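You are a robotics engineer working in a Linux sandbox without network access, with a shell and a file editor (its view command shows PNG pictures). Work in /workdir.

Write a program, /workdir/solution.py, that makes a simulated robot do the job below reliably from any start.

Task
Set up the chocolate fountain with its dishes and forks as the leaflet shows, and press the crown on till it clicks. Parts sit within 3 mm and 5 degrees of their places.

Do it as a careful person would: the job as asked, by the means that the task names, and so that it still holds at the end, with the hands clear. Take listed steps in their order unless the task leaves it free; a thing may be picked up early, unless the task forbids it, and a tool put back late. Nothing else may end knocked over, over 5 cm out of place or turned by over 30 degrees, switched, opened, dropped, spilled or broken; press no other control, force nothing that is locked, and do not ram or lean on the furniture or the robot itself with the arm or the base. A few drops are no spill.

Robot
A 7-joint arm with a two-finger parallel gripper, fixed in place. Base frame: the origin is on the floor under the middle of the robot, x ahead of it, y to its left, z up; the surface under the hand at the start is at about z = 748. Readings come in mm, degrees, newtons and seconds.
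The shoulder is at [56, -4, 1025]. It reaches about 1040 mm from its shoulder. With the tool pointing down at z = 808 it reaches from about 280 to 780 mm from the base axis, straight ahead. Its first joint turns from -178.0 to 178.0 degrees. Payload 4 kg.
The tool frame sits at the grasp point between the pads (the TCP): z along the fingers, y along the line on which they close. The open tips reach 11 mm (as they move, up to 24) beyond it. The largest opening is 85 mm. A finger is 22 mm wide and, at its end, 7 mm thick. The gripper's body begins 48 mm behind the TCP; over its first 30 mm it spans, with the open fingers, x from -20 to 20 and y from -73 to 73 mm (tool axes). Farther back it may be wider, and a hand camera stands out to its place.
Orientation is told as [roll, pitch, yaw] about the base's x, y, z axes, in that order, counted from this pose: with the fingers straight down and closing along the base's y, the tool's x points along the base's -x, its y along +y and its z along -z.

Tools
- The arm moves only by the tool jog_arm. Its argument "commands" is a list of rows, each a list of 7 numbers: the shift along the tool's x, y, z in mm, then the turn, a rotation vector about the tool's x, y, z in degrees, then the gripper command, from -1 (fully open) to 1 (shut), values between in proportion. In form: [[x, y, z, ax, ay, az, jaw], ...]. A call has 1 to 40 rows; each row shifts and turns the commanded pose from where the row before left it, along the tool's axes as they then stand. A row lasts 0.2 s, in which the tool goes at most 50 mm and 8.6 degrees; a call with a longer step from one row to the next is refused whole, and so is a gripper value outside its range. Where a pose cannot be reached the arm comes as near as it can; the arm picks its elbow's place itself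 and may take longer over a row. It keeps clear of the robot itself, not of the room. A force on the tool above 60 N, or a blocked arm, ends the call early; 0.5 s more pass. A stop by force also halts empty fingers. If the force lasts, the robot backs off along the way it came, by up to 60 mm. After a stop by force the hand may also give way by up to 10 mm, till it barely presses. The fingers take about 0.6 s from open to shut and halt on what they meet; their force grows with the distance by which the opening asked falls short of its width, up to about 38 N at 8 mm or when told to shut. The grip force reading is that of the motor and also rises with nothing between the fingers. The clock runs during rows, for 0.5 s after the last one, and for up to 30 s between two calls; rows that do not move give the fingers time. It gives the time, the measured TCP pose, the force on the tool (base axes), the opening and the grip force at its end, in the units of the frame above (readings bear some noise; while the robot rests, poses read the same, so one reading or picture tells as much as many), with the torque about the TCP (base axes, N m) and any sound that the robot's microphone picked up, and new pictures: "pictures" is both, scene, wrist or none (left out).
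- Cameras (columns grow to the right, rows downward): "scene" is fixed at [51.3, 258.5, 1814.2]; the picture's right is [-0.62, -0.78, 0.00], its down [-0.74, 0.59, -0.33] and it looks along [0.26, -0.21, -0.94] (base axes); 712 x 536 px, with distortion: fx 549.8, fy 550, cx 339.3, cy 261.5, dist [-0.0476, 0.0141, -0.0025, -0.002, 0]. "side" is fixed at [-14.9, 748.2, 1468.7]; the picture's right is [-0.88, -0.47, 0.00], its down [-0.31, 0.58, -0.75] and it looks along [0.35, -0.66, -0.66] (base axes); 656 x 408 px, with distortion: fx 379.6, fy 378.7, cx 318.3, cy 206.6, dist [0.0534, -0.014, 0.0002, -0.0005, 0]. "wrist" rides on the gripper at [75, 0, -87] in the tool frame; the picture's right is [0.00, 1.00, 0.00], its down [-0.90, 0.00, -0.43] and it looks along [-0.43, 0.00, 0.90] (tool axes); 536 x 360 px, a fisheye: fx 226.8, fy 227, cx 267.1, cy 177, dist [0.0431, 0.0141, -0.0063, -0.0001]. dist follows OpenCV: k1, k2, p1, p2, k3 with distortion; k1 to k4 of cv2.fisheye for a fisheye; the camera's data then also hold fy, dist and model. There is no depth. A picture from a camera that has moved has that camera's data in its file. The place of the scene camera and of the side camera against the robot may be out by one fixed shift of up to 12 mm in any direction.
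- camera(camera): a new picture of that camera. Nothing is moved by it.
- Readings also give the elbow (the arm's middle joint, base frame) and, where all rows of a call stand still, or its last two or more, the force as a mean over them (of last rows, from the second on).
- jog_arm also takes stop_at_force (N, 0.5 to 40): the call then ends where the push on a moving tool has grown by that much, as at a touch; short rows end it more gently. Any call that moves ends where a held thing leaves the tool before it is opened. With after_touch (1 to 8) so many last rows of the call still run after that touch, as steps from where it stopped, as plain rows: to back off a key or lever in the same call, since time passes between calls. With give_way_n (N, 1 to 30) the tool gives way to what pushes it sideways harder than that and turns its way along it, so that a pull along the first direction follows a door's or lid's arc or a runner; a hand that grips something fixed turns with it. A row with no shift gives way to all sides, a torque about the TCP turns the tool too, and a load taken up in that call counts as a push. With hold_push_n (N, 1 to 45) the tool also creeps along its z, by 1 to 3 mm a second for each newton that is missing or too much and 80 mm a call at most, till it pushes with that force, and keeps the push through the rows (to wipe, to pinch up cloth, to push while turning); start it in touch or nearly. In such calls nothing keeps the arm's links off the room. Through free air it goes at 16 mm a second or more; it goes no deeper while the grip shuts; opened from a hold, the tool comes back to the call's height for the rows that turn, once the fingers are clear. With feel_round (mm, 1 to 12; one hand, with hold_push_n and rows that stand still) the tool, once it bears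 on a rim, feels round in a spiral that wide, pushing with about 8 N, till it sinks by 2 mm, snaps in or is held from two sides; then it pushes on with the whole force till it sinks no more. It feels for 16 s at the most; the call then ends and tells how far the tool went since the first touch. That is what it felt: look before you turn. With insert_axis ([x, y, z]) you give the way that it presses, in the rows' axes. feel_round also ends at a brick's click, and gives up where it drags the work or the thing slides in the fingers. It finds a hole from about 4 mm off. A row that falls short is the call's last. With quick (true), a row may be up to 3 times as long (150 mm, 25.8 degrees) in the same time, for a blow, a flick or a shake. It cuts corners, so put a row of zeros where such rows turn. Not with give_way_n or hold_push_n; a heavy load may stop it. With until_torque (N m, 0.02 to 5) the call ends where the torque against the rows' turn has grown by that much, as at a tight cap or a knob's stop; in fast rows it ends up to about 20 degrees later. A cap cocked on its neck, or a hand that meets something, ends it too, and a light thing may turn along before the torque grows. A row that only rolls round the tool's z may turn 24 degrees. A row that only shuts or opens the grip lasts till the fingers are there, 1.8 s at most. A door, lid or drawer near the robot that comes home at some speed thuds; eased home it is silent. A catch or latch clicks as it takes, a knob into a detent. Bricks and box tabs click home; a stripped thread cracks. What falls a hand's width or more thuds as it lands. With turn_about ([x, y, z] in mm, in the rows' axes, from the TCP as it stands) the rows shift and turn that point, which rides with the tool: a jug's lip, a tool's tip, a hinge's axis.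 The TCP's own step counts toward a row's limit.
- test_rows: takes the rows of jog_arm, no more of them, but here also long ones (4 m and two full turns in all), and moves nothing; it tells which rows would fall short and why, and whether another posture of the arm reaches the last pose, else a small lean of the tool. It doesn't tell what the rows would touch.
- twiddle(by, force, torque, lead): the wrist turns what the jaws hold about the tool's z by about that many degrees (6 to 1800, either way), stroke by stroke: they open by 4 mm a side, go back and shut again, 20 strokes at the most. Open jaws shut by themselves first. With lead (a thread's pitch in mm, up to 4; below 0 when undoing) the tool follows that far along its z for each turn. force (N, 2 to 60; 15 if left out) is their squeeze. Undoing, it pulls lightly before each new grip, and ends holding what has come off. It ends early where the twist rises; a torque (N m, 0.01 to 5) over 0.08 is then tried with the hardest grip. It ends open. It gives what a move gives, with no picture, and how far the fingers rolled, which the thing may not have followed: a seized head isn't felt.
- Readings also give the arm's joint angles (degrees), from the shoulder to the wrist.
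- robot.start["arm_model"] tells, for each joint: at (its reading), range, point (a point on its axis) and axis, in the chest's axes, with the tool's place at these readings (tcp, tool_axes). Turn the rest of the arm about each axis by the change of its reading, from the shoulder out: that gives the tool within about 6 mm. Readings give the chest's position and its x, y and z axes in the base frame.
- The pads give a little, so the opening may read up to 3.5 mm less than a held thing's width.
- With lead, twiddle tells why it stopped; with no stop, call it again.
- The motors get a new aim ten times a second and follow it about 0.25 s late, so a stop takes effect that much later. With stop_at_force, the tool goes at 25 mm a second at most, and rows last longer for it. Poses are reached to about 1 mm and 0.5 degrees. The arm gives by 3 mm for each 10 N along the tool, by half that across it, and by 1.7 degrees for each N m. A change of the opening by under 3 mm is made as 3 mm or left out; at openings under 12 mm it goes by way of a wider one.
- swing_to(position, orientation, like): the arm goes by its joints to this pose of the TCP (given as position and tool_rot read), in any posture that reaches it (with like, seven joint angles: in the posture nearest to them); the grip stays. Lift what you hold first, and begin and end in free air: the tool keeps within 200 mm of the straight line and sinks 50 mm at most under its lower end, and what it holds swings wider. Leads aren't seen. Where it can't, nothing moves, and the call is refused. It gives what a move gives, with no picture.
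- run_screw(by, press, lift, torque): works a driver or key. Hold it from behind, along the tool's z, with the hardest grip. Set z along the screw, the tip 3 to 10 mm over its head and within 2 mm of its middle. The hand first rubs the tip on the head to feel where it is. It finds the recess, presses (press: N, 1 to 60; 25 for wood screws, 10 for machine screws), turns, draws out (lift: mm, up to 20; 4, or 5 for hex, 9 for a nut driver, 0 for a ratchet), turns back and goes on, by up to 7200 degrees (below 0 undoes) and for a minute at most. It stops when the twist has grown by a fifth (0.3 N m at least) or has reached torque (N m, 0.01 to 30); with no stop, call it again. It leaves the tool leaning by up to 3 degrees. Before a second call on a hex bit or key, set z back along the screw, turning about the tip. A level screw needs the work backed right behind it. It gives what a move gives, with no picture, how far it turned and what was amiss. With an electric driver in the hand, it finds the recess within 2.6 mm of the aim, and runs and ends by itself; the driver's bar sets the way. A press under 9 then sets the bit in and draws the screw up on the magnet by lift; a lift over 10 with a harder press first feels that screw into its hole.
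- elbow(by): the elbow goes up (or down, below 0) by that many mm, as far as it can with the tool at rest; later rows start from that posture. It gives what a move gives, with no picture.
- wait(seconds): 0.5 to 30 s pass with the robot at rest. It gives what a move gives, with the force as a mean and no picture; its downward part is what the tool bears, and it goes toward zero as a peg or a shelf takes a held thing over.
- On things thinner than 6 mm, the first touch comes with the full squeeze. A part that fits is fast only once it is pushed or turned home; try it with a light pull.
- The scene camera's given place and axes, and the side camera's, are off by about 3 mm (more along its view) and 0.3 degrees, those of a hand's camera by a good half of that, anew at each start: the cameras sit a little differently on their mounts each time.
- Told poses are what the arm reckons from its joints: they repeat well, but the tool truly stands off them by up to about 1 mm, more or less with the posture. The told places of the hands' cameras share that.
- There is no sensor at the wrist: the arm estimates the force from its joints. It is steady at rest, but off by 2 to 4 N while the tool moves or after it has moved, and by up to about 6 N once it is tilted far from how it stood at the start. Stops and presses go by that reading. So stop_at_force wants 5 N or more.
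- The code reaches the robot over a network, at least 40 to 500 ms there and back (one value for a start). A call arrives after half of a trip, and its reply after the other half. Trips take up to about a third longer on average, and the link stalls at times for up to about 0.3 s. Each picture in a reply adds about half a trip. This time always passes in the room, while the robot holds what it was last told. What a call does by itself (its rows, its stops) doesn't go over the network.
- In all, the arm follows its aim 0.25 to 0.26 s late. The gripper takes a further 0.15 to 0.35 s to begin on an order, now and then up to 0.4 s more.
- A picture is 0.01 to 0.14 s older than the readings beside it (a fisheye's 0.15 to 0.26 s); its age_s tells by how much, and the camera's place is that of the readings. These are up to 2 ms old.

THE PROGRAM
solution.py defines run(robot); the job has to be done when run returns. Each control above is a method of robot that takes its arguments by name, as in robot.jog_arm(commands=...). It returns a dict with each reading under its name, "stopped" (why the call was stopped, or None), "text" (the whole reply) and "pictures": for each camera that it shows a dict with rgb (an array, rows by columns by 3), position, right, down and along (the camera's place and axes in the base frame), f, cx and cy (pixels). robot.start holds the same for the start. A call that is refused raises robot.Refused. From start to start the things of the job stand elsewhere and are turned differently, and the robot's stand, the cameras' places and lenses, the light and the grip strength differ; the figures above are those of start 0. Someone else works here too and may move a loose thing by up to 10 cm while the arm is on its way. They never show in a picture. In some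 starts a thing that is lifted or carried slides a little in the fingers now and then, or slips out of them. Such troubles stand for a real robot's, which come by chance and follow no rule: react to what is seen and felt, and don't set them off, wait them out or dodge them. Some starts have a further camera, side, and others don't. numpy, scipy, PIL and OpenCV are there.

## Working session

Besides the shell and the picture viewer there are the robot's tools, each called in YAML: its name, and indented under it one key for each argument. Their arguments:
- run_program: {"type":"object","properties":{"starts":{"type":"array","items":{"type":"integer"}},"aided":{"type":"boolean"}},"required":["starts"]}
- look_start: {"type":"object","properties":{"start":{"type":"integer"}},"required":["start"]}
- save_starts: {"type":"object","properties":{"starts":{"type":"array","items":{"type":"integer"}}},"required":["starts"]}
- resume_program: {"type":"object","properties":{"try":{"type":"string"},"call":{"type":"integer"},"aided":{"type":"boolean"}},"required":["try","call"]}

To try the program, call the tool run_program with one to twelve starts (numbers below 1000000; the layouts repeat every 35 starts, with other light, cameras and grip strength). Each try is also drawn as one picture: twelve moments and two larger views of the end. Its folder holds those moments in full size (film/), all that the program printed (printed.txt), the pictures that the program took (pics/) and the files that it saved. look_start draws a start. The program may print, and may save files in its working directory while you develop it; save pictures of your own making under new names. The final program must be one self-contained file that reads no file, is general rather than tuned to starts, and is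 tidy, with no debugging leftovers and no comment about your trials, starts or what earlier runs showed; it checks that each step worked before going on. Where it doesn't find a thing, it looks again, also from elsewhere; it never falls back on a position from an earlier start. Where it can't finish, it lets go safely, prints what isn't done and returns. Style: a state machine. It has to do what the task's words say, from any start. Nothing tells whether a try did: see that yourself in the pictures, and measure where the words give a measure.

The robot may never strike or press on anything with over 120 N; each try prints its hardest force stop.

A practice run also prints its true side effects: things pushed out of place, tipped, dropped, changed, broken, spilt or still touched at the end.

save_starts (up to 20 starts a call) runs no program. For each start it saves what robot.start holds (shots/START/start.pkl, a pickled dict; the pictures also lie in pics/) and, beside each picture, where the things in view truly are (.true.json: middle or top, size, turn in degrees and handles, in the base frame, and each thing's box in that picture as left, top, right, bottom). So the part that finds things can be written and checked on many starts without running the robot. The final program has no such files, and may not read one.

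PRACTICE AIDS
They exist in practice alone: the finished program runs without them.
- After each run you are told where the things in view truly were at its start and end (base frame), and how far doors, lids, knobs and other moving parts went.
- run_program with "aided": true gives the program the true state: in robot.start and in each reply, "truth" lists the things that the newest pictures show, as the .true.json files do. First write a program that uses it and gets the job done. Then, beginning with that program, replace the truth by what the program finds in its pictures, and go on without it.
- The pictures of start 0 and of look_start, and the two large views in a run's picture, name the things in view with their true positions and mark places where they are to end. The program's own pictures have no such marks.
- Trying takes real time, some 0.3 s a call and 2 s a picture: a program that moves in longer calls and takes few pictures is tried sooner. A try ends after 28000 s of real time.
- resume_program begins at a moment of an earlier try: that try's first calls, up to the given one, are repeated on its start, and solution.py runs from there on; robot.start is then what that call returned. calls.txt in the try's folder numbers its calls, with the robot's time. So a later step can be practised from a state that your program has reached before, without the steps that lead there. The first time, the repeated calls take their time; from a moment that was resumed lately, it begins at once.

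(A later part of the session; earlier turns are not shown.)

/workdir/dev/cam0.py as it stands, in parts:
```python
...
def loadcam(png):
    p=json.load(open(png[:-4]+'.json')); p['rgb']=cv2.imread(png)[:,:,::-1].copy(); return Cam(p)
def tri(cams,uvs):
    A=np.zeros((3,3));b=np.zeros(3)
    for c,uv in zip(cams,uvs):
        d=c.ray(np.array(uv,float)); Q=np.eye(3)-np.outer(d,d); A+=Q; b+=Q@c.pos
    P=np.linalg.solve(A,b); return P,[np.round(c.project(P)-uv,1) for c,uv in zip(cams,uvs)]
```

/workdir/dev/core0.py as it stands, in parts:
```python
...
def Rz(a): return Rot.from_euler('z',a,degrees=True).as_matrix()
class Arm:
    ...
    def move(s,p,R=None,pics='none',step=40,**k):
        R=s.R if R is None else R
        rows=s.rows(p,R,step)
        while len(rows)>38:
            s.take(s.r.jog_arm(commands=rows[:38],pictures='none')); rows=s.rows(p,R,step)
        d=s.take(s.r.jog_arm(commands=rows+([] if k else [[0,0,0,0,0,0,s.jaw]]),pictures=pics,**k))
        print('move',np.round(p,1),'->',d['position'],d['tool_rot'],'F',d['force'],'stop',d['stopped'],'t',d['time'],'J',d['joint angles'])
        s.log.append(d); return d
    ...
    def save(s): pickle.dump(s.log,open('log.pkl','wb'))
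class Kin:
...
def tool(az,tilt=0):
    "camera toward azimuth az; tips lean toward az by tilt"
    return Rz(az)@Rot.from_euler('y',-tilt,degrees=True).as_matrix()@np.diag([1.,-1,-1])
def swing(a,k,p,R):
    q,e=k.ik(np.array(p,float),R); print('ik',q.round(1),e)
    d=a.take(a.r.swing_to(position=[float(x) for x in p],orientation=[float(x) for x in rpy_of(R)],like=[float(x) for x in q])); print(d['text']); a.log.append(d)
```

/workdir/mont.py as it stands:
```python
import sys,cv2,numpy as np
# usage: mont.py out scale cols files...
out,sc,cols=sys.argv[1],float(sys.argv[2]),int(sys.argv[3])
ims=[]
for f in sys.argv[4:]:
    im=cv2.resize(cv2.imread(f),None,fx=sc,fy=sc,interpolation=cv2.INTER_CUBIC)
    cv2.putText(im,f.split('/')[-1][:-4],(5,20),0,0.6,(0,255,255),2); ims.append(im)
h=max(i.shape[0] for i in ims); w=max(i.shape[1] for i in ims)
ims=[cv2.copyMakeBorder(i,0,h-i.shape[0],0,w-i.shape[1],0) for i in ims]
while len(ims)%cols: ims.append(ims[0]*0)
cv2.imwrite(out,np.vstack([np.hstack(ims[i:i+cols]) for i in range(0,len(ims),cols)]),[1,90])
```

```bash
cd /workdir; cat dev/core0.py > solution.py; cat >> solution.py <<'E'
def run(robot):
    a=Arm(robot); k=Kin(robot.start)
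    T={t['name']:t for t in robot.start['truth']}
    b=T['chocolate fountain base']; Y=b['yaw']+90; O=np.array([*b['centre'][:2],748.])
    W=lambda x,y,z: O+Rz(Y)@[x,y,z]
    swing(a,k,W(-40,0,330),tool(Y,0))
    a.move(W(-40,0,330),tool(Y,0),'both')
    a.move(W(-30,0,130),tool(Y,0),'wrist')
    a.move(W(-120,0,60),tool(Y,0),'wrist')
    a.move(W(-120,0,150),tool(Y,0),'wrist')
    a.move(W(-20,380,150),tool(Y+20,20),'wrist')
    a.move(W(50,380,90),tool(Y+20,25),'wrist')
    a.move(W(-10,300,60),tool(Y+20,15),'wrist')
    a.move(W(-90,245,80),tool(Y+20,15),'wrist')
    a.move(W(-180,310,90),tool(Y+20,0),'wrist')
    a.move(W(-200,310,20),tool(Y+20,0),'wrist')
    a.move(W(-180,310,250),tool(Y+20,0),'wrist')
    a.move(W(-60,-300,250),tool(Y,0),'wrist')
    a.move(W(-130,-300,90),tool(Y,0),'wrist')
    a.move(W(-60,-300,250),tool(Y,0))
    a.move(W(40,-260,190),tool(Y,10),'wrist')
    a.move(W(90,-390,190),tool(Y,20),'wrist')
    a.move(W(90,-390,70),tool(Y,20),'wrist')
    a.move(W(90,-390,220),tool(Y,0))
    a.move(W(180,-260,220),tool(Y,0))
    a.move(W(170,-300,70),tool(Y,0),'wrist')
    a.move(W(170,-300,220),tool(Y,0),'wrist')
    a.save()
E
sed -i 's/a.move(W(170,-300,70),tool(Y,0),.wrist.)/a.move(W(180,-330,160),tool(Y,0),"wrist")/' solution.py
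```

```text
(no output)
```

run_program:
  starts: [14]
  aided: true

```text
start 14: the program ran to its end; ended at 43 s after 22 calls; force stops 0; side effects: none; picture: runs/004_start14/film.png
truly, at the start (base frame, mm): chocolate fountain base middle [370.0, 424.0, 786.0], turned -45.0 degrees; fountain basin middle [136.0, 737.0, 775.0], turned -41.0 degrees; spiral auger middle [646.0, 276.0, 825.0], turned -45.0 degrees; fountain tower middle [582.0, 339.0, 828.0], turned -45.0 degrees; large fountain tier middle [138.0, 540.0, 776.0], turned -41.0 degrees; middle fountain tier middle [20.0, 629.0, 775.0], turned -41.0 degrees; small fountain tier middle [260.0, 654.0, 773.0], turned -41.0 degrees; strawberry dish middle [533.0, 114.0, 780.0], turned -45.0 degrees; marshmallow dish middle [439.0, 207.0, 780.0], turned -45.0 degrees; banana dish middle [576.0, 44.0, 780.0], turned -151.0 degrees; fudge dish middle [486.0, 160.0, 780.0], turned -45.0 degrees; blue dipping fork middle [650.0, 139.0, 814.0], turned -45.0 degrees; green dipping fork middle [556.0, 232.0, 814.0], turned -45.0 degrees; orange dipping fork middle [509.0, 278.0, 814.0], turned -45.0 degrees; purple dipping fork middle [603.0, 185.0, 814.0], turned -45.0 degrees; fountain crown middle [710.0, 213.0, 772.0], turned -45.0 degrees
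truly, at the end (base frame, mm): chocolate fountain base middle [370.0, 424.0, 786.0], turned -45.0 degrees; fountain basin middle [136.0, 737.0, 775.0], turned -41.0 degrees; spiral auger middle [646.0, 276.0, 825.0], turned -45.0 degrees; fountain tower middle [582.0, 339.0, 828.0], turned -45.0 degrees; large fountain tier middle [138.0, 540.0, 776.0], turned -41.0 degrees; middle fountain tier middle [20.0, 629.0, 775.0], turned -41.0 degrees; small fountain tier middle [260.0, 654.0, 773.0], turned -41.0 degrees; strawberry dish middle [533.0, 114.0, 780.0], turned -45.0 degrees; marshmallow dish middle [439.0, 207.0, 780.0], turned -45.0 degrees; banana dish middle [576.0, 44.0, 780.0], turned -151.0 degrees; fudge dish middle [486.0, 160.0, 780.0], turned -45.0 degrees; blue dipping fork middle [650.0, 139.0, 814.0], turned -45.0 degrees; green dipping fork middle [556.0, 232.0, 814.0], turned -45.0 degrees; orange dipping fork middle [509.0, 278.0, 814.0], turned -45.0 degrees; purple dipping fork middle [603.0, 185.0, 814.0], turned -45.0 degrees; fountain crown middle [710.0, 213.0, 772.0], turned -45.0 degrees
.0] F [0.3, -0.5, 1.6] stop None t 14.6 J [91.3, 45.3, -0.7, 69.8, 13.1, 47.7, -34.2]
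move [136.7 728.1 838. ] -> [136.4, 728.1, 838.1] [-0.1, 25.2, -115.2] F [1.3, -1.1, 2.0] stop None t 16.0 J [88.3, 53.3, 0.8, 66.9, 14.7, 37.3, -33.1]
move [150.8 629.1 808. ] -> [150.4, 628.1, 807.5] [0.1, 14.9, -115.2] F [-0.9, 0.3, 0.9] stop None t 17.4 J [82.2, 48.5, -3.5, 80.4, 12.4, 37.7, -28.2]
move [133.1 533.6 828. ] -> [134.0, 534.2, 828.8] [0.0, 15.0, -114.7] F [0.0, 0.3, 2.2] stop None t 18.8 J [83.2, 37.0, -2.4, 100.9, 13.6, 28.6, -30.9]
move [ 23.5 515.9 838. ] -> [22.6, 516.0, 838.7] [0.0, -0.1, -114.9] F [1.1, 0.9, 1.2] stop None t 20.1 J [89.1, 40.8, -8.1, 88.2, 6.7, 51.5, -34.4]
move [  9.4 501.8 768. ] -> [9.9, 501.3, 767.5] [0.0, -0.1, -114.9] F [0.7, 0.7, -0.5] stop None t 21.3 J [91.2, 46.3, -7.0, 93.9, 7.8, 40.3, -36.9]
move [ 23.5 515.9 998. ] -> [23.8, 515.7, 998.6] [-0.3, 0.3, -115.4] F [0.1, 0.1, -0.2] stop None t 23.3 J [88.1, 30.7, -9.8, 74.4, 5.1, 75.0, -33.2]
move [539.7 169.4 998. ] -> [540.9, 170.6, 999.2] [-0.1, -0.3, -134.9] F [0.0, 0.6, 0.5] stop None t 27.4 J [25.1, 29.6, 9.6, 75.7, -4.9, 75.4, 29.6]
move [490.2 119.9 838. ] -> [490.1, 119.3, 837.4] [0.2, -0.1, -134.9] F [0.6, 1.8, 0.1] stop None t 29.2 J [20.6, 33.3, 7.5, 103.8, -5.6, 43.3, 34.8]
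move [539.7 169.4 998. ] -> [538.8, 169.9, 998.3] [0.2, -0.1, -134.9] F [-1.5, -0.5, -0.2] stop None t 31.0 J [24.1, 29.1, 7.7, 76.6, -3.6, 74.5, 28.6]
move [582.1 268.4 938. ] -> [583.2, 268.4, 938.3] [-0.3, 10.2, -135.3] F [-0.4, 0.1, 0.3] stop None t 32.6 J [28.8, 35.9, 6.5, 77.1, -9.2, 58.0, 25.2]
move [709.4 211.9 938. ] -> [710.0, 211.3, 939.0] [0.1, 20.2, -135.1] F [-0.1, 0.3, 1.9] stop None t 34.3 J [14.2, 43.8, 2.0, 64.4, -14.5, 55.2, 38.5]
move [709.4 211.9 818. ] -> [708.7, 211.5, 816.9] [0.0, 20.0, -135.0] F [-1.0, -0.4, 1.0] stop None t 35.9 J [13.8, 51.7, 0.9, 72.7, -17.4, 39.7, 43.5]
move [709.4 211.9 968. ] -> [709.7, 212.9, 968.0] [0.1, 0.0, -135.1] F [0.4, 1.0, -0.7] stop None t 38.0 J [19.0, 63.0, 7.7, 15.6, -6.9, 101.5, 28.0]
move [681.1 367.4 968. ] -> [699.2, 262.6, 967.8] [0.2, 0.1, -135.1] F [0.6, 0.0, 0.5] stop None t 40.0 J [22.4, 69.0, 10.6, 1.6, -10.3, 109.2, 22.9]
move [730.6 317.9 908. ] -> [701.3, 268.3, 960.4] [0.3, 0.3, -135.0] F [-0.4, -1.3, 1.5] stop None t 41.3 J [22.8, 69.7, 11.1, 1.5, -10.8, 108.4, 22.5]
move [702.3 332.1 968. ] -> [699.9, 274.0, 961.3] [0.4, 0.5, -135.0] F [-0.3, -0.1, 0.6] stop None t 42.7 J [23.3, 69.6, 11.7, 1.6, -11.4, 108.2, 22.1]
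```

```bash
cd /workdir; grep -A14 "^ik" runs/004_start14/printed.txt; f=(runs/004_start14/pics/*wrist.png); echo ${f[@]}; python3 mont.py v/a.jpg 2 2 ${f[@]:2:4}; python3 mont.py v/b.jpg 2 2 ${f[@]:6:4};  python3 mont.py v/c.jpg 2 2 ${f[@]:10:4}; python3 mont.py v/d.jpg 2 2 ${f[@]:14:4}
```

```text
ik [54.4 24.1  0.  69.7 -0.  86.1 -9.4] 5.5709705931399746e-05
time: 6.0
position: [342.1, 395.6, 1078.2]
tool_rot: [-0.1, 0.0, -135.0]
force: [0.4, -0.2, 0.3]
ft_torque: [0.1, 0.02, 0.08]
opening: 85.1
gripper_force: 0.0
joint angles: [53.9, 24.2, -0.6, 69.7, 0.1, 86.2, -9.4]
elbow: [165.9, 136.0, 1409.3]
chest position: [0.0, 0.1, 1024.8]
chest axes: [[1.0, 0.0, 0.0], [0.0, 1.0, 0.0], [0.0, 0.0, 1.0]]
move [ 341.7  395.7 1078. ] -> [340.9, 395.8, 1078.0] [-0.1, 0.0, -134.9] F [0.5, 0.0, 0.3] stop None t 7.0 J [54.0, 24.1, -0.6, 69.8, 0.1, 86.1, -9.5]
move [348.8 402.8 878. ] -> [349.9, 402.4, 877.3] [0.3, 0.1, -135.0] F [0.7, 0.5, 0.3] stop None t 9.0 J [53.4, 34.9, -1.4, 90.8, 1.3, 54.3, -10.2]
move [285.1 339.1 808. ] -> [284.4, 339.2, 809.4] [-0.1, -0.1, -135.0] F [2.1, -0.1, 1.1] stop None t 10.4 J [54.8, 33.0, -1.9, 112.4, 1.6, 34.7, -12.7]
runs/004_start14/pics/000_wrist.png runs/004_start14/pics/003_wrist.png runs/004_start14/pics/004_wrist.png runs/004_start14/pics/005_wrist.png runs/004_start14/pics/006_wrist.png runs/004_start14/pics/007_wrist.png runs/004_start14/pics/009_wrist.png runs/004_start14/pics/010_wrist.png runs/004_start14/pics/011_wrist.png runs/004_start14/pics/012_wrist.png runs/004_start14/pics/014_wrist.png runs/004_start14/pics/015_wrist.png runs/004_start14/pics/016_wrist.png runs/004_start14/pics/018_wrist.png runs/004_start14/pics/020_wrist.png runs/004_start14/pics/022_wrist.png runs/004_start14/pics/023_wrist.png runs/004_start14/pics/027_wrist.png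 runs/004_start14/pics/028_wrist.png
```

View /workdir/v/a.jpg

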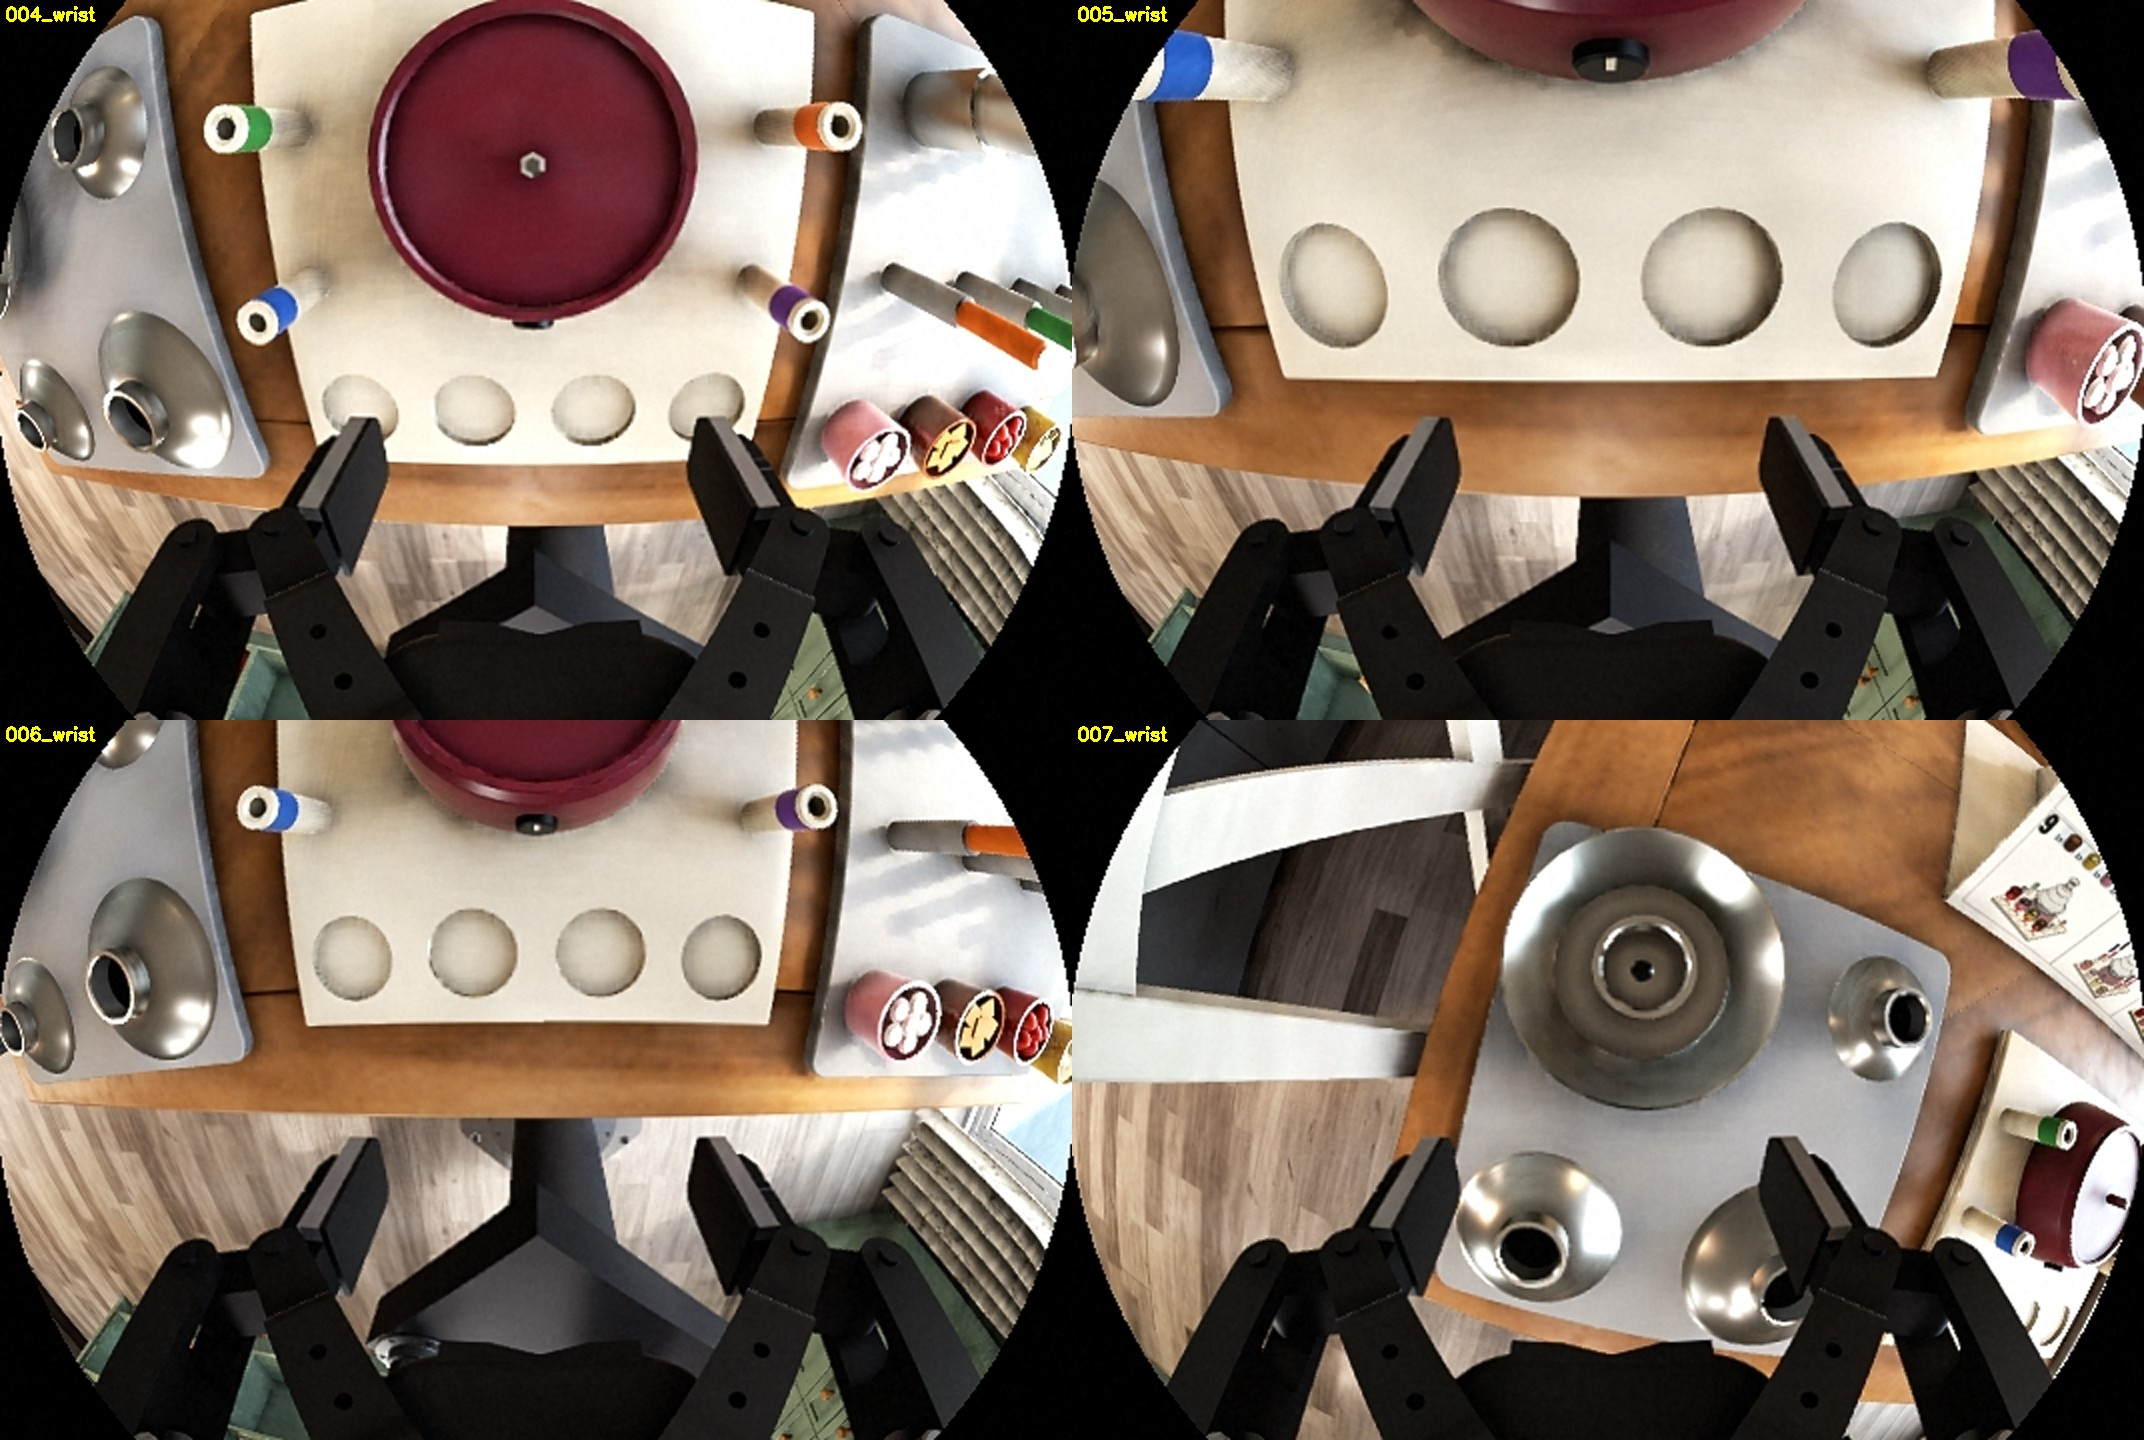

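View /workdir/v/b.jpg

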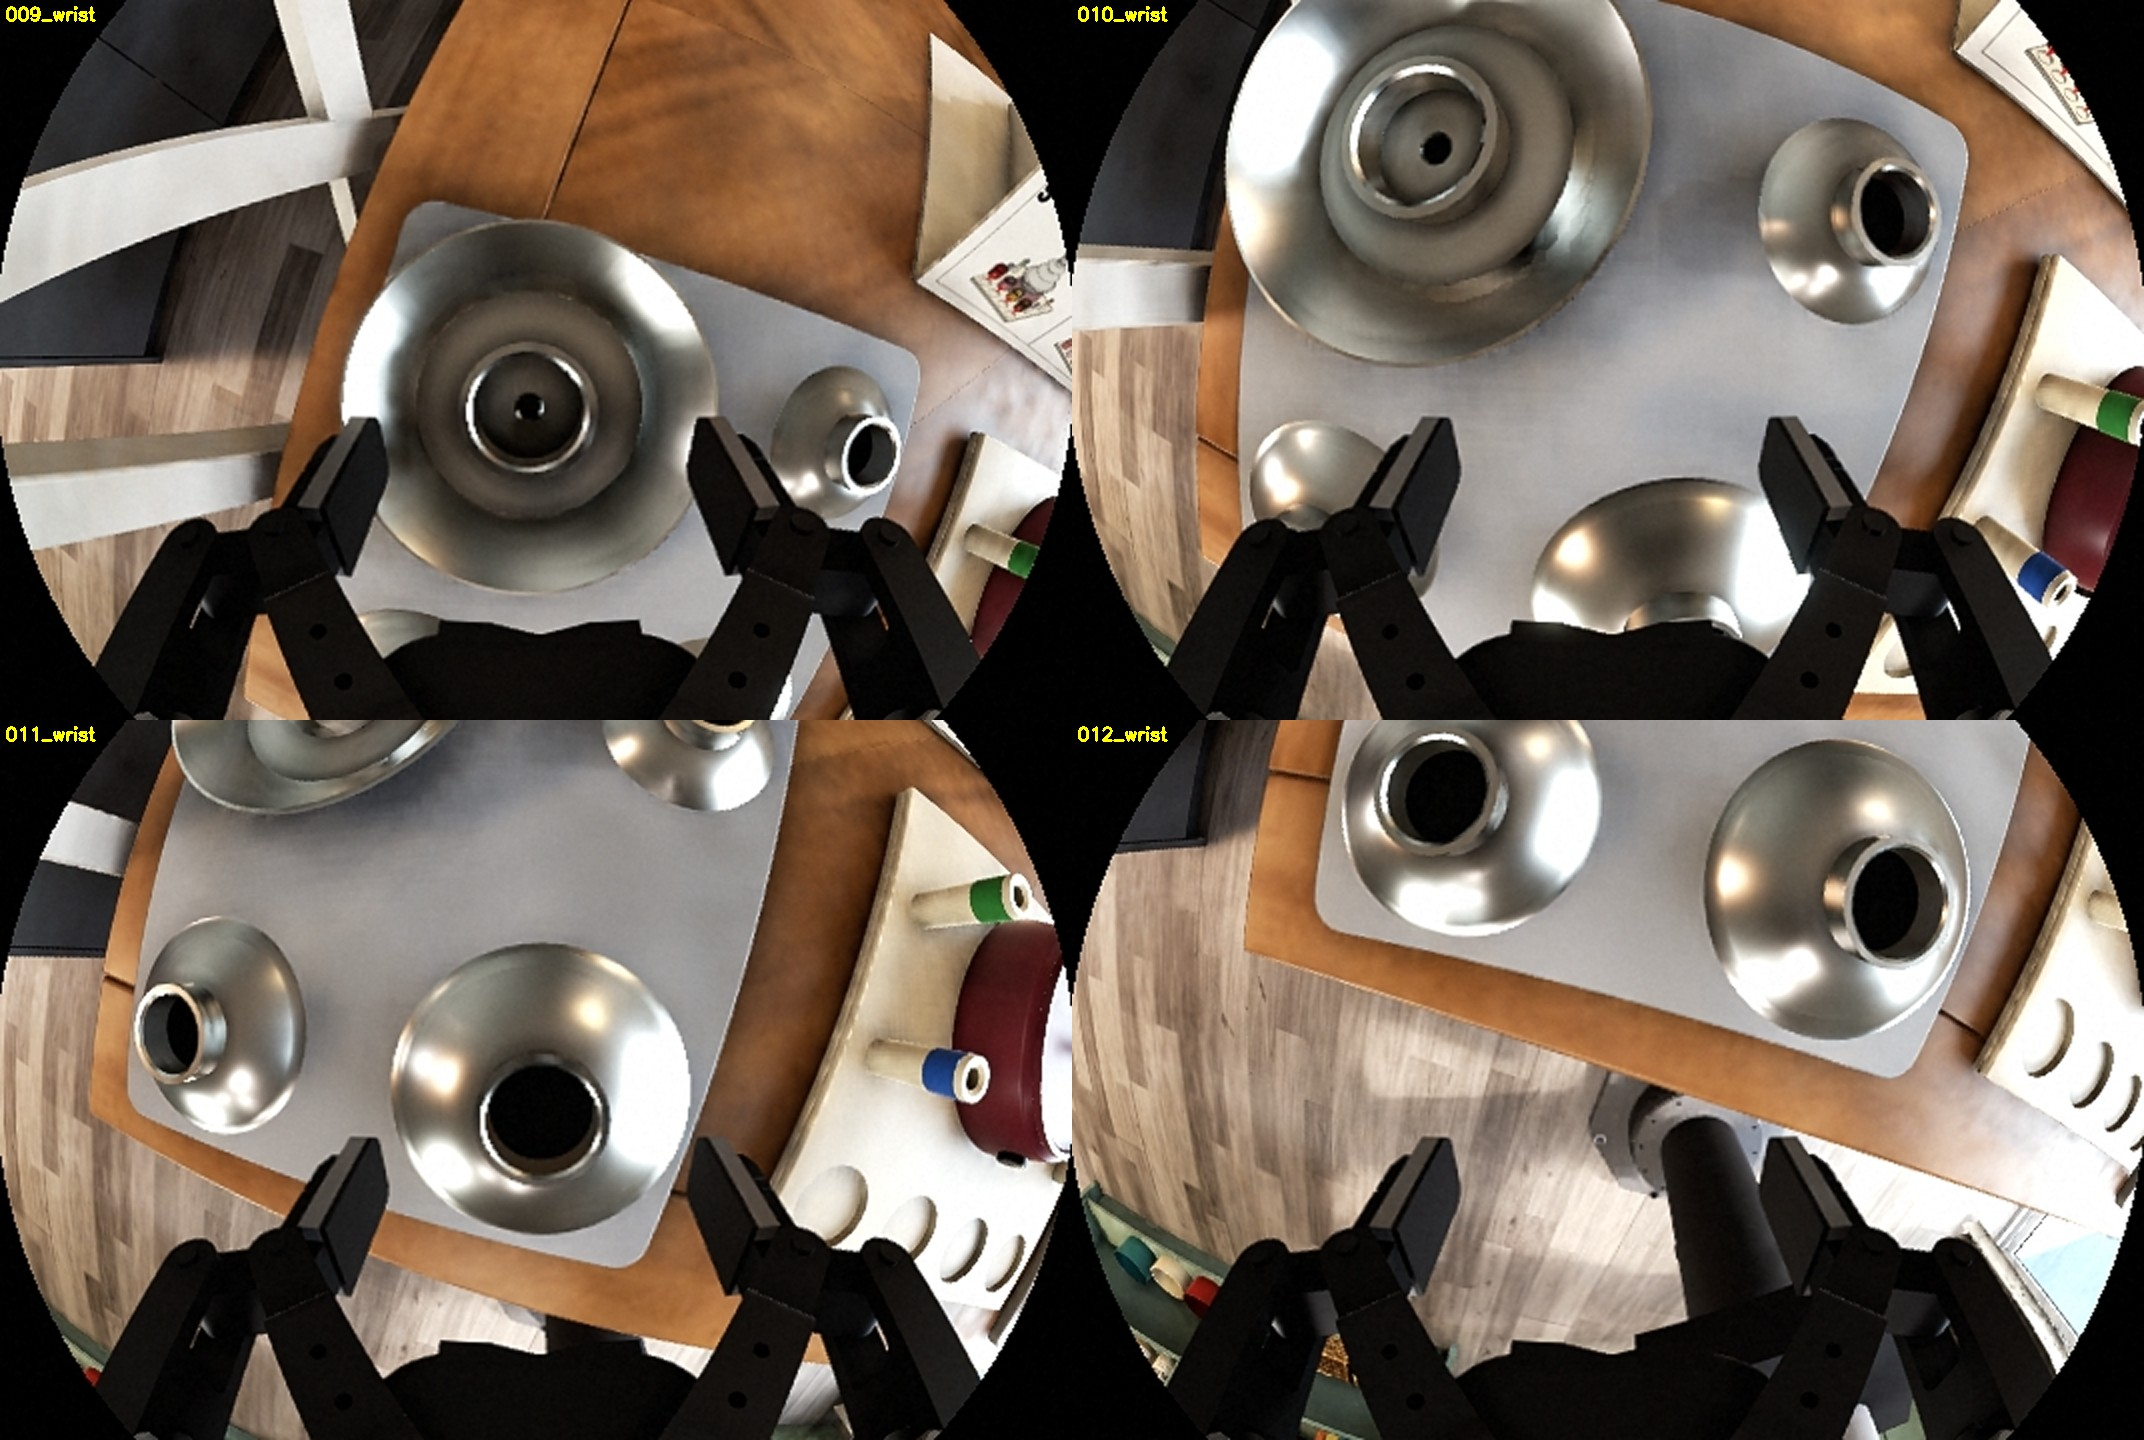

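View /workdir/v/c.jpg

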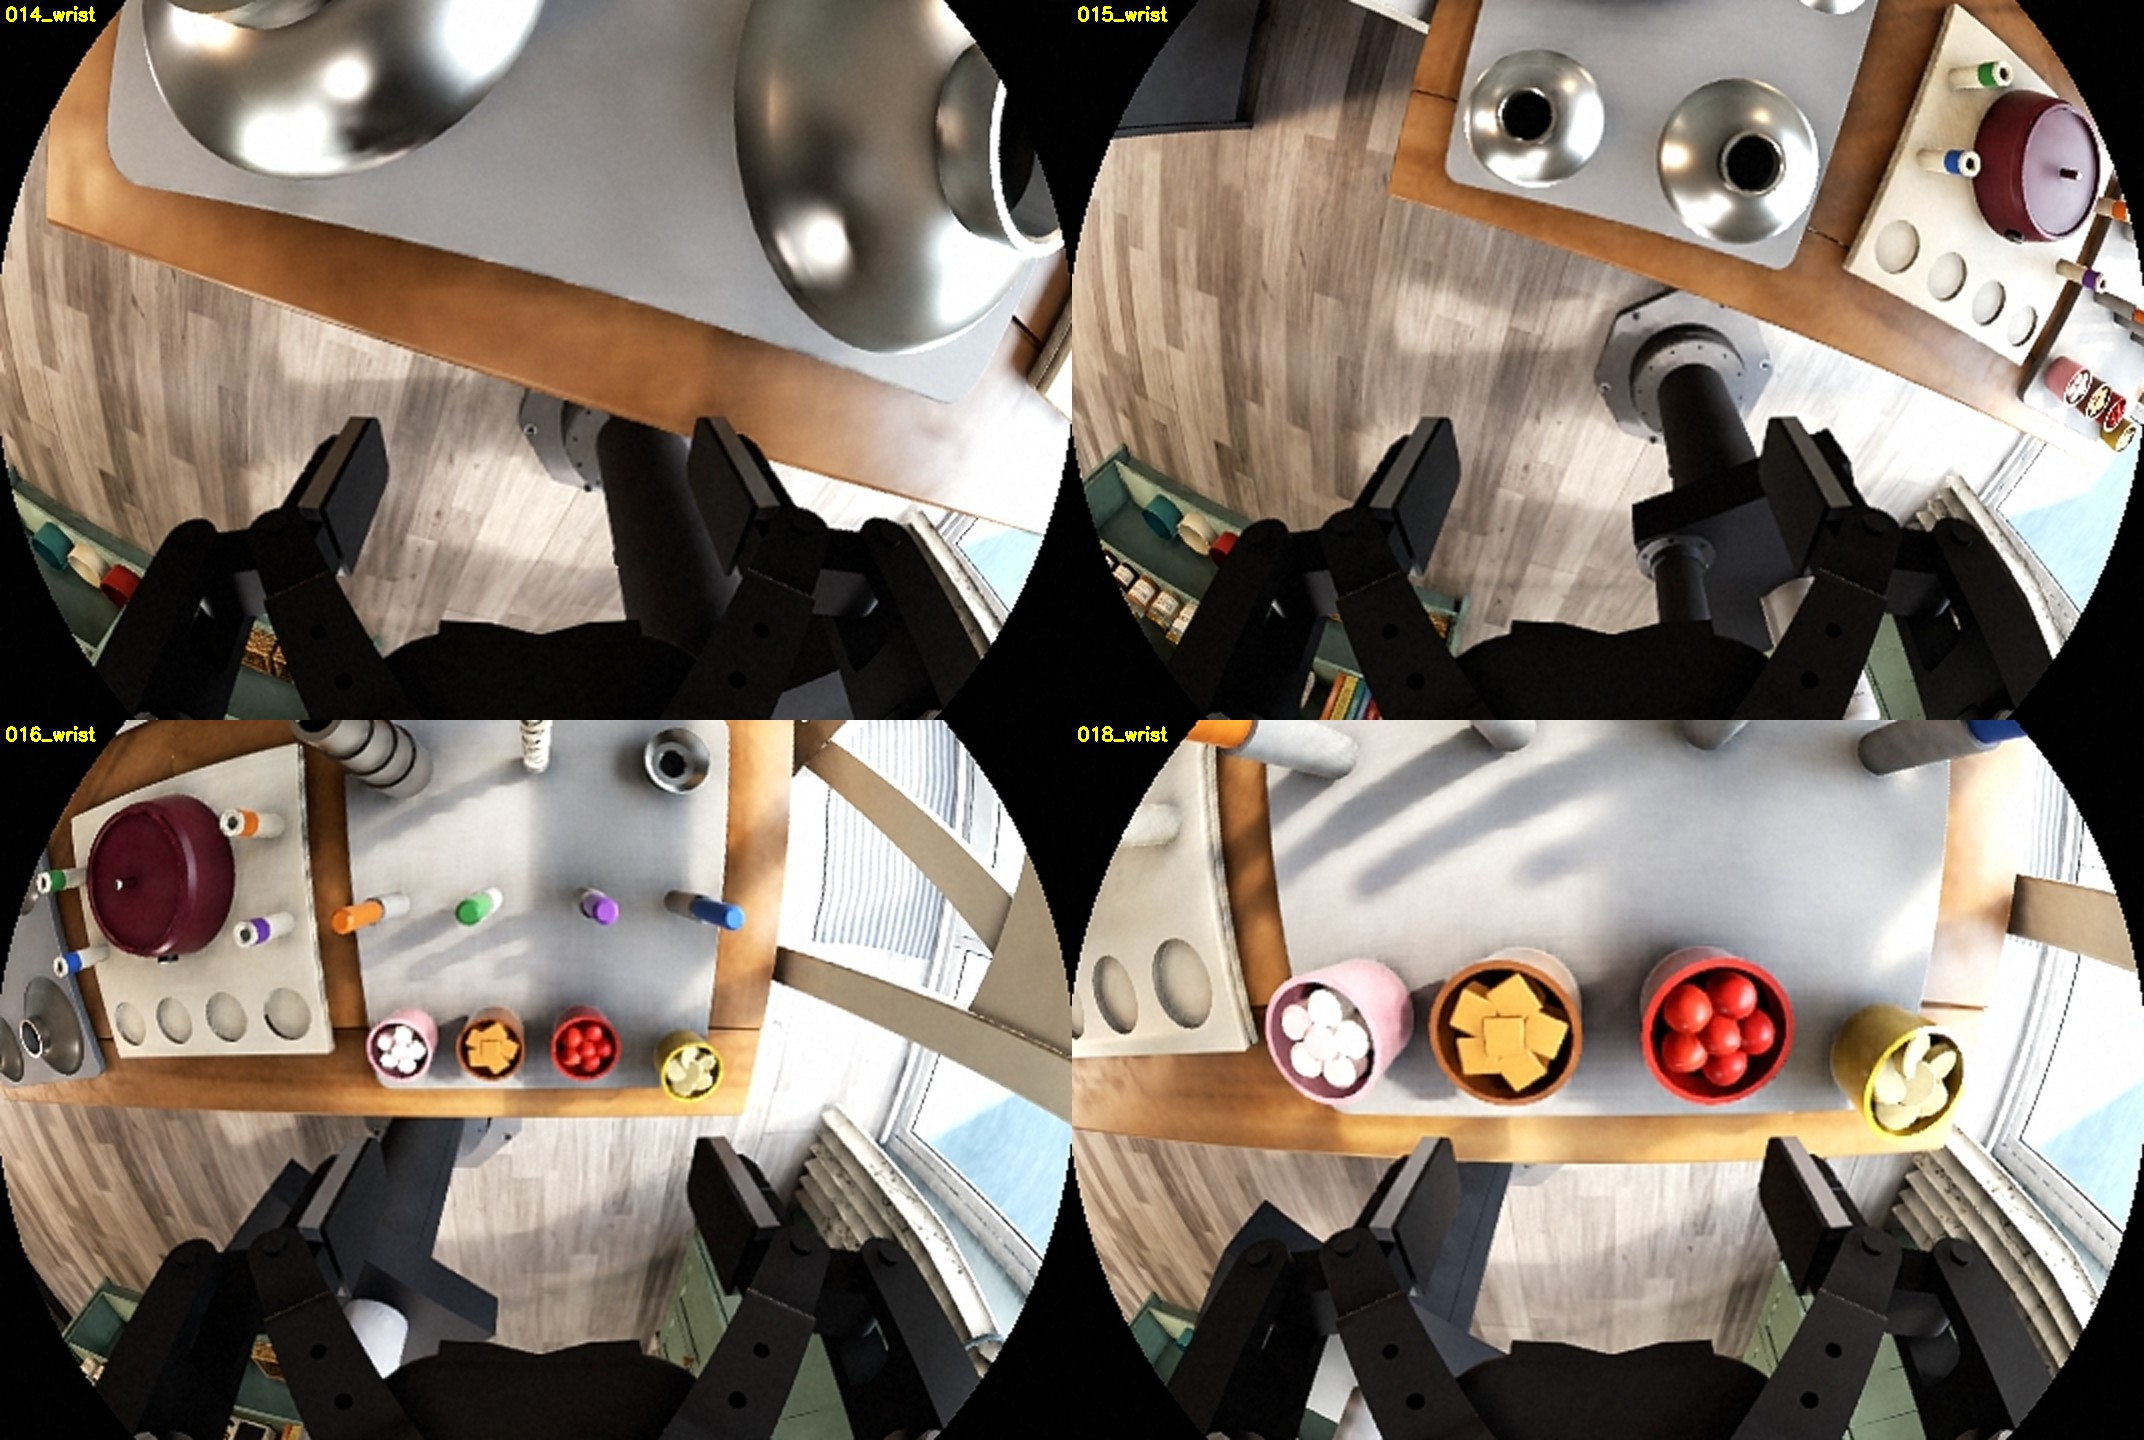

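View /workdir/v/d.jpg

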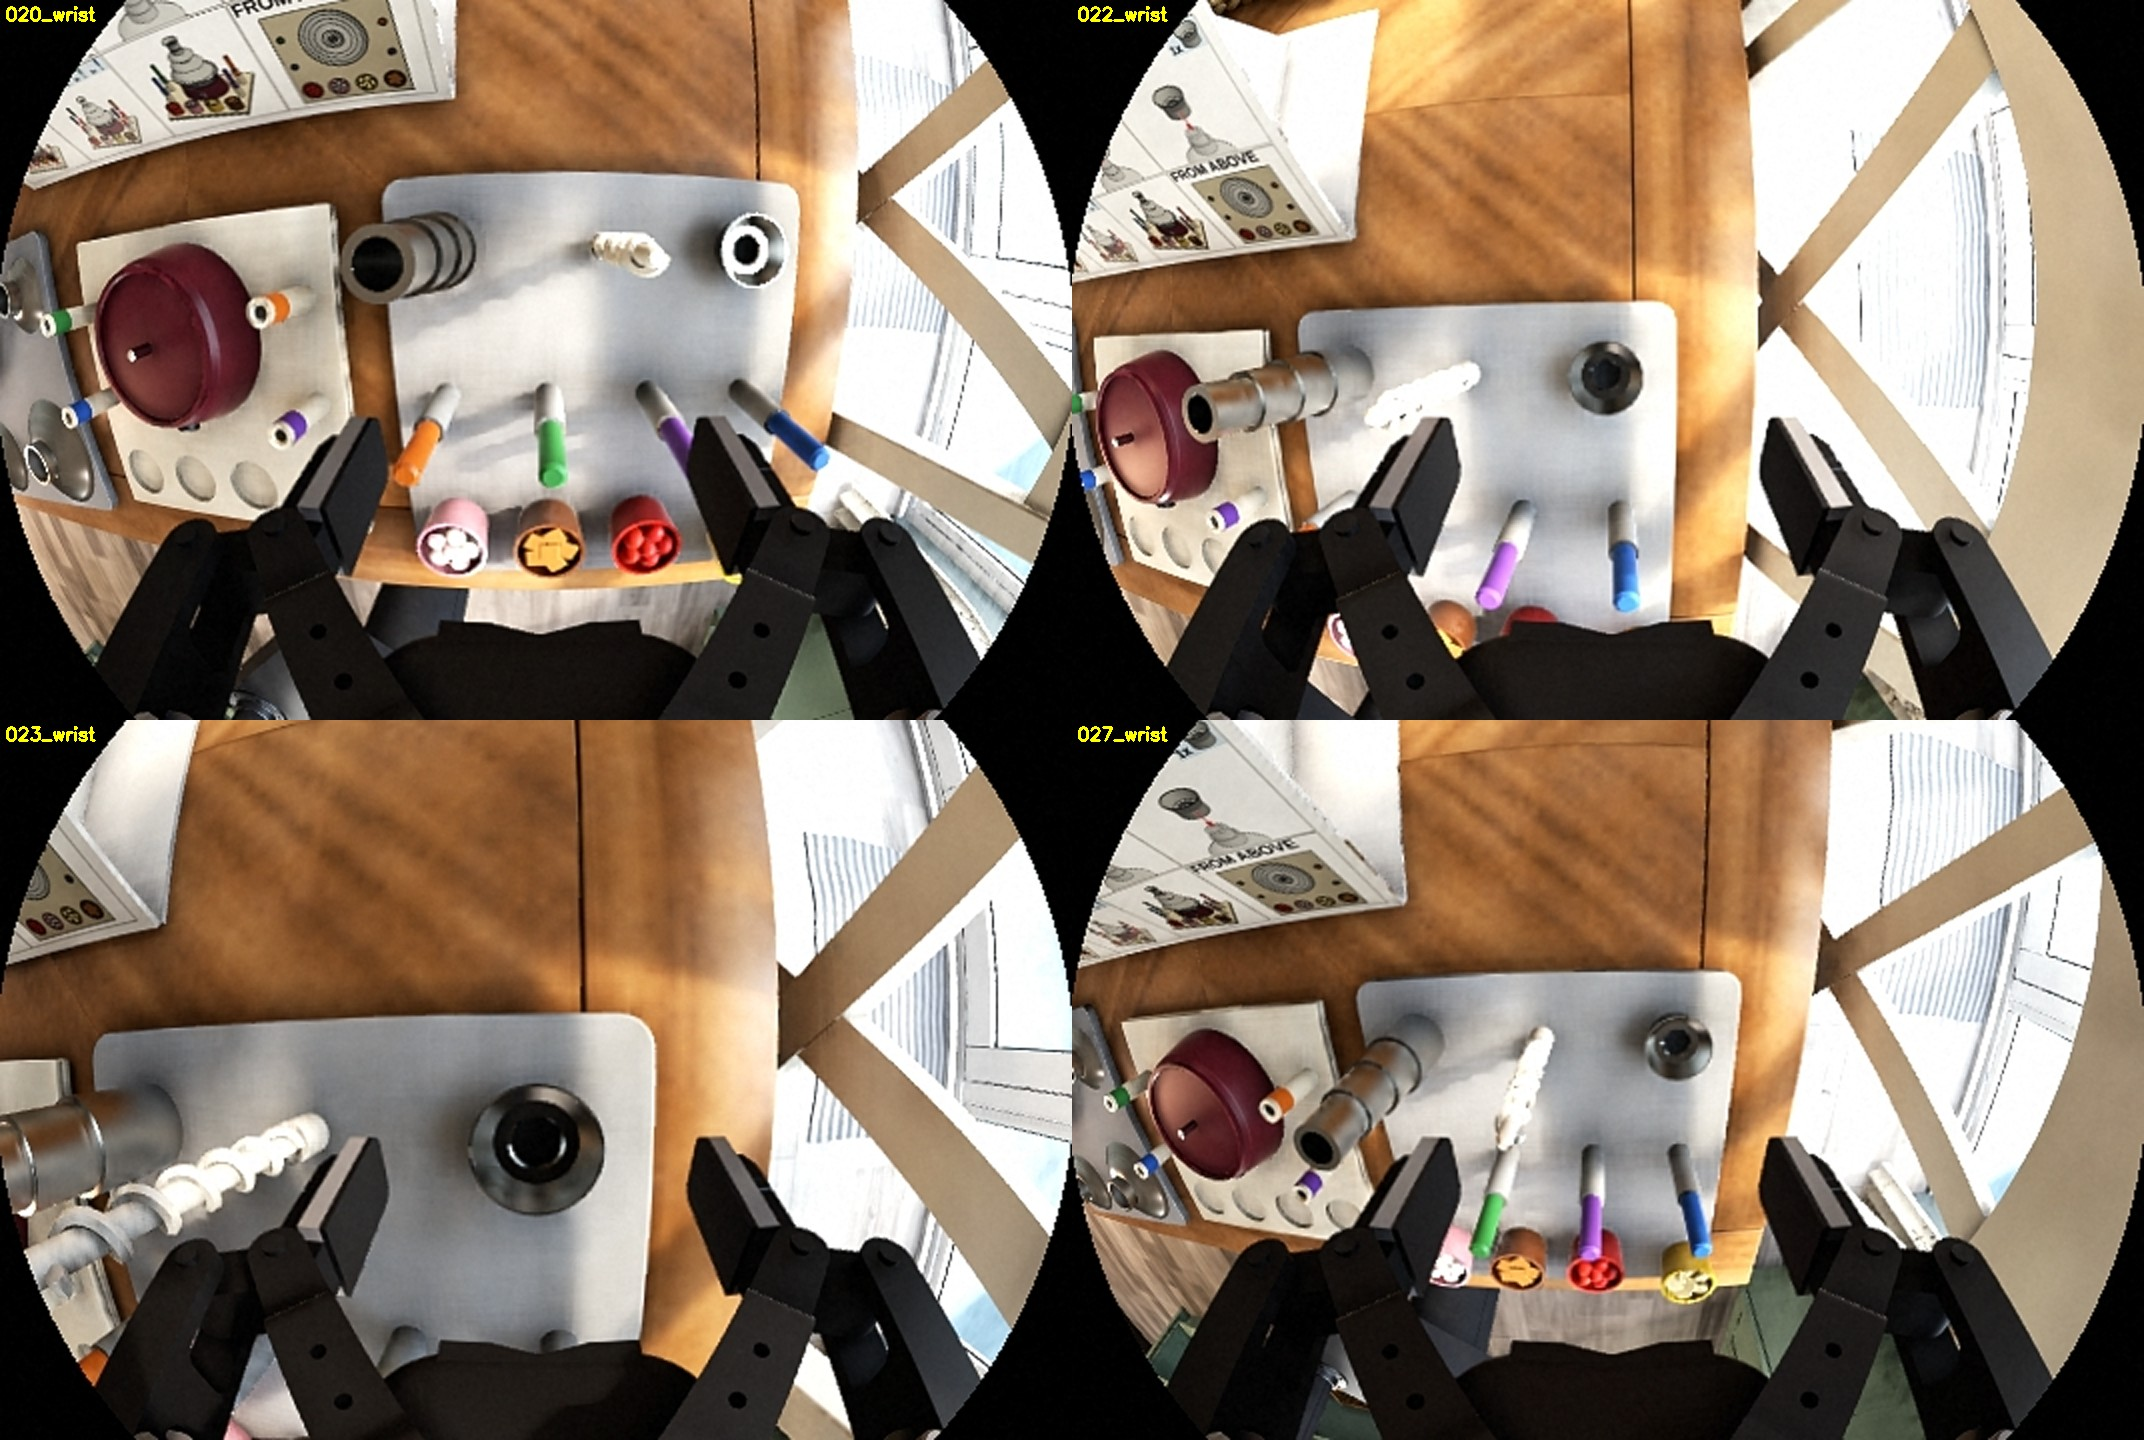

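```bash
cd /workdir; cat > t6.py <<'E'
import sys; sys.path.insert(0,'dev')
from cam0 import *
from core0 import Rz
np.set_printoptions(precision=1,suppress=True)
L=lambda n: loadcam(f'runs/004_start14/pics/{n:03d}_wrist.png')
h=lambda x,y:((x%1072)/2-.25,(y%720)/2-.25)
O=np.array([370,424,748.]);R=Rz(45)
def T(name,*a):
    P,e=tri([L(x[0]) for x in a],[h(*x[1:]) for x in a]); print(name,(P-O)@R,np.abs(e).max())
T('shaft',(4,533,165),(20,133,356),(16,119,885))
T('green',(4,226,129),(11,1019,890),(15,2003,73))
T('blue',(4,259,323),(6,259,808),(11,974,1079))
T('purple',(4,811,320),(6,815,804),(20,283,431),(16,245,936))
T('orange',(4,841,127),(20,261,313),(16,232,823))
T('cornerFL',(5,1284,379),(6,307,1023),(15,1846,267))
T('cornerFR',(5,1939,376),(6,769,1024),(16,328,1052))
T('rec1',(5,1334,285),(6,352,958),(15,1897,246))
T('rec2',(5,1508,277),(6,473,952),(15,1946,276))
T('rec3',(5,1712,276),(6,600,952),(16,226,1016))
T('rec4',(5,1887,284),(6,721,957),(16,286,1013))
T('tower',(20,376,263),(22,1199,414),(27,1314,1149))
T('forkgreen',(20,552,477),(16,471,911),(27,1482,1251))
def zoom(n,x,y,w,hh,s,out):
    im=cv2.imread(f'runs/004_start14/pics/{n:03d}_wrist.png')[y:y+hh,x:x+w]; return cv2.resize(im,None,fx=s,fy=s,interpolation=cv2.INTER_CUBIC)
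cv2.imwrite('v/a.jpg',np.vstack([np.hstack([zoom(23,0,160,320,130,4,0),zoom(20,280,80,130,130,4,0)]),np.hstack([zoom(22,30,140,320,130,4,0),zoom(4,200,20,130,130,4,0)]),np.hstack([zoom(10,100,10,320,130,4,0),zoom(11,420,60,116,130,4,0),np.zeros((520,56,3),np.uint8)])]))
E
python3 t6.py
```

```text
shaft [40.  -0.9 73.6] 2.2
green [ 64.6 107.9  69.2] 3.6
blue [-10.5 105.9  69.1] 2.4
purple [ -10.1 -109.2   67.9] 1.8
orange [  62.9 -109.    69. ] 1.0
cornerFL [-119.8  129.3   12.6] 2.1
cornerFR [-118.3 -130.7   16.2] 0.6
rec1 [-83.9  94.7  13.2] 0.8
rec2 [-83.7  31.   13. ] 0.6
rec3 [-84.1 -32.8  12.2] 1.5
rec4 [-83.7 -96.7  13.5] 1.3
tower [  90.8 -210.5  150. ] 0.7
forkgreen [  -3.7 -269.3  116.1] 1.6
```

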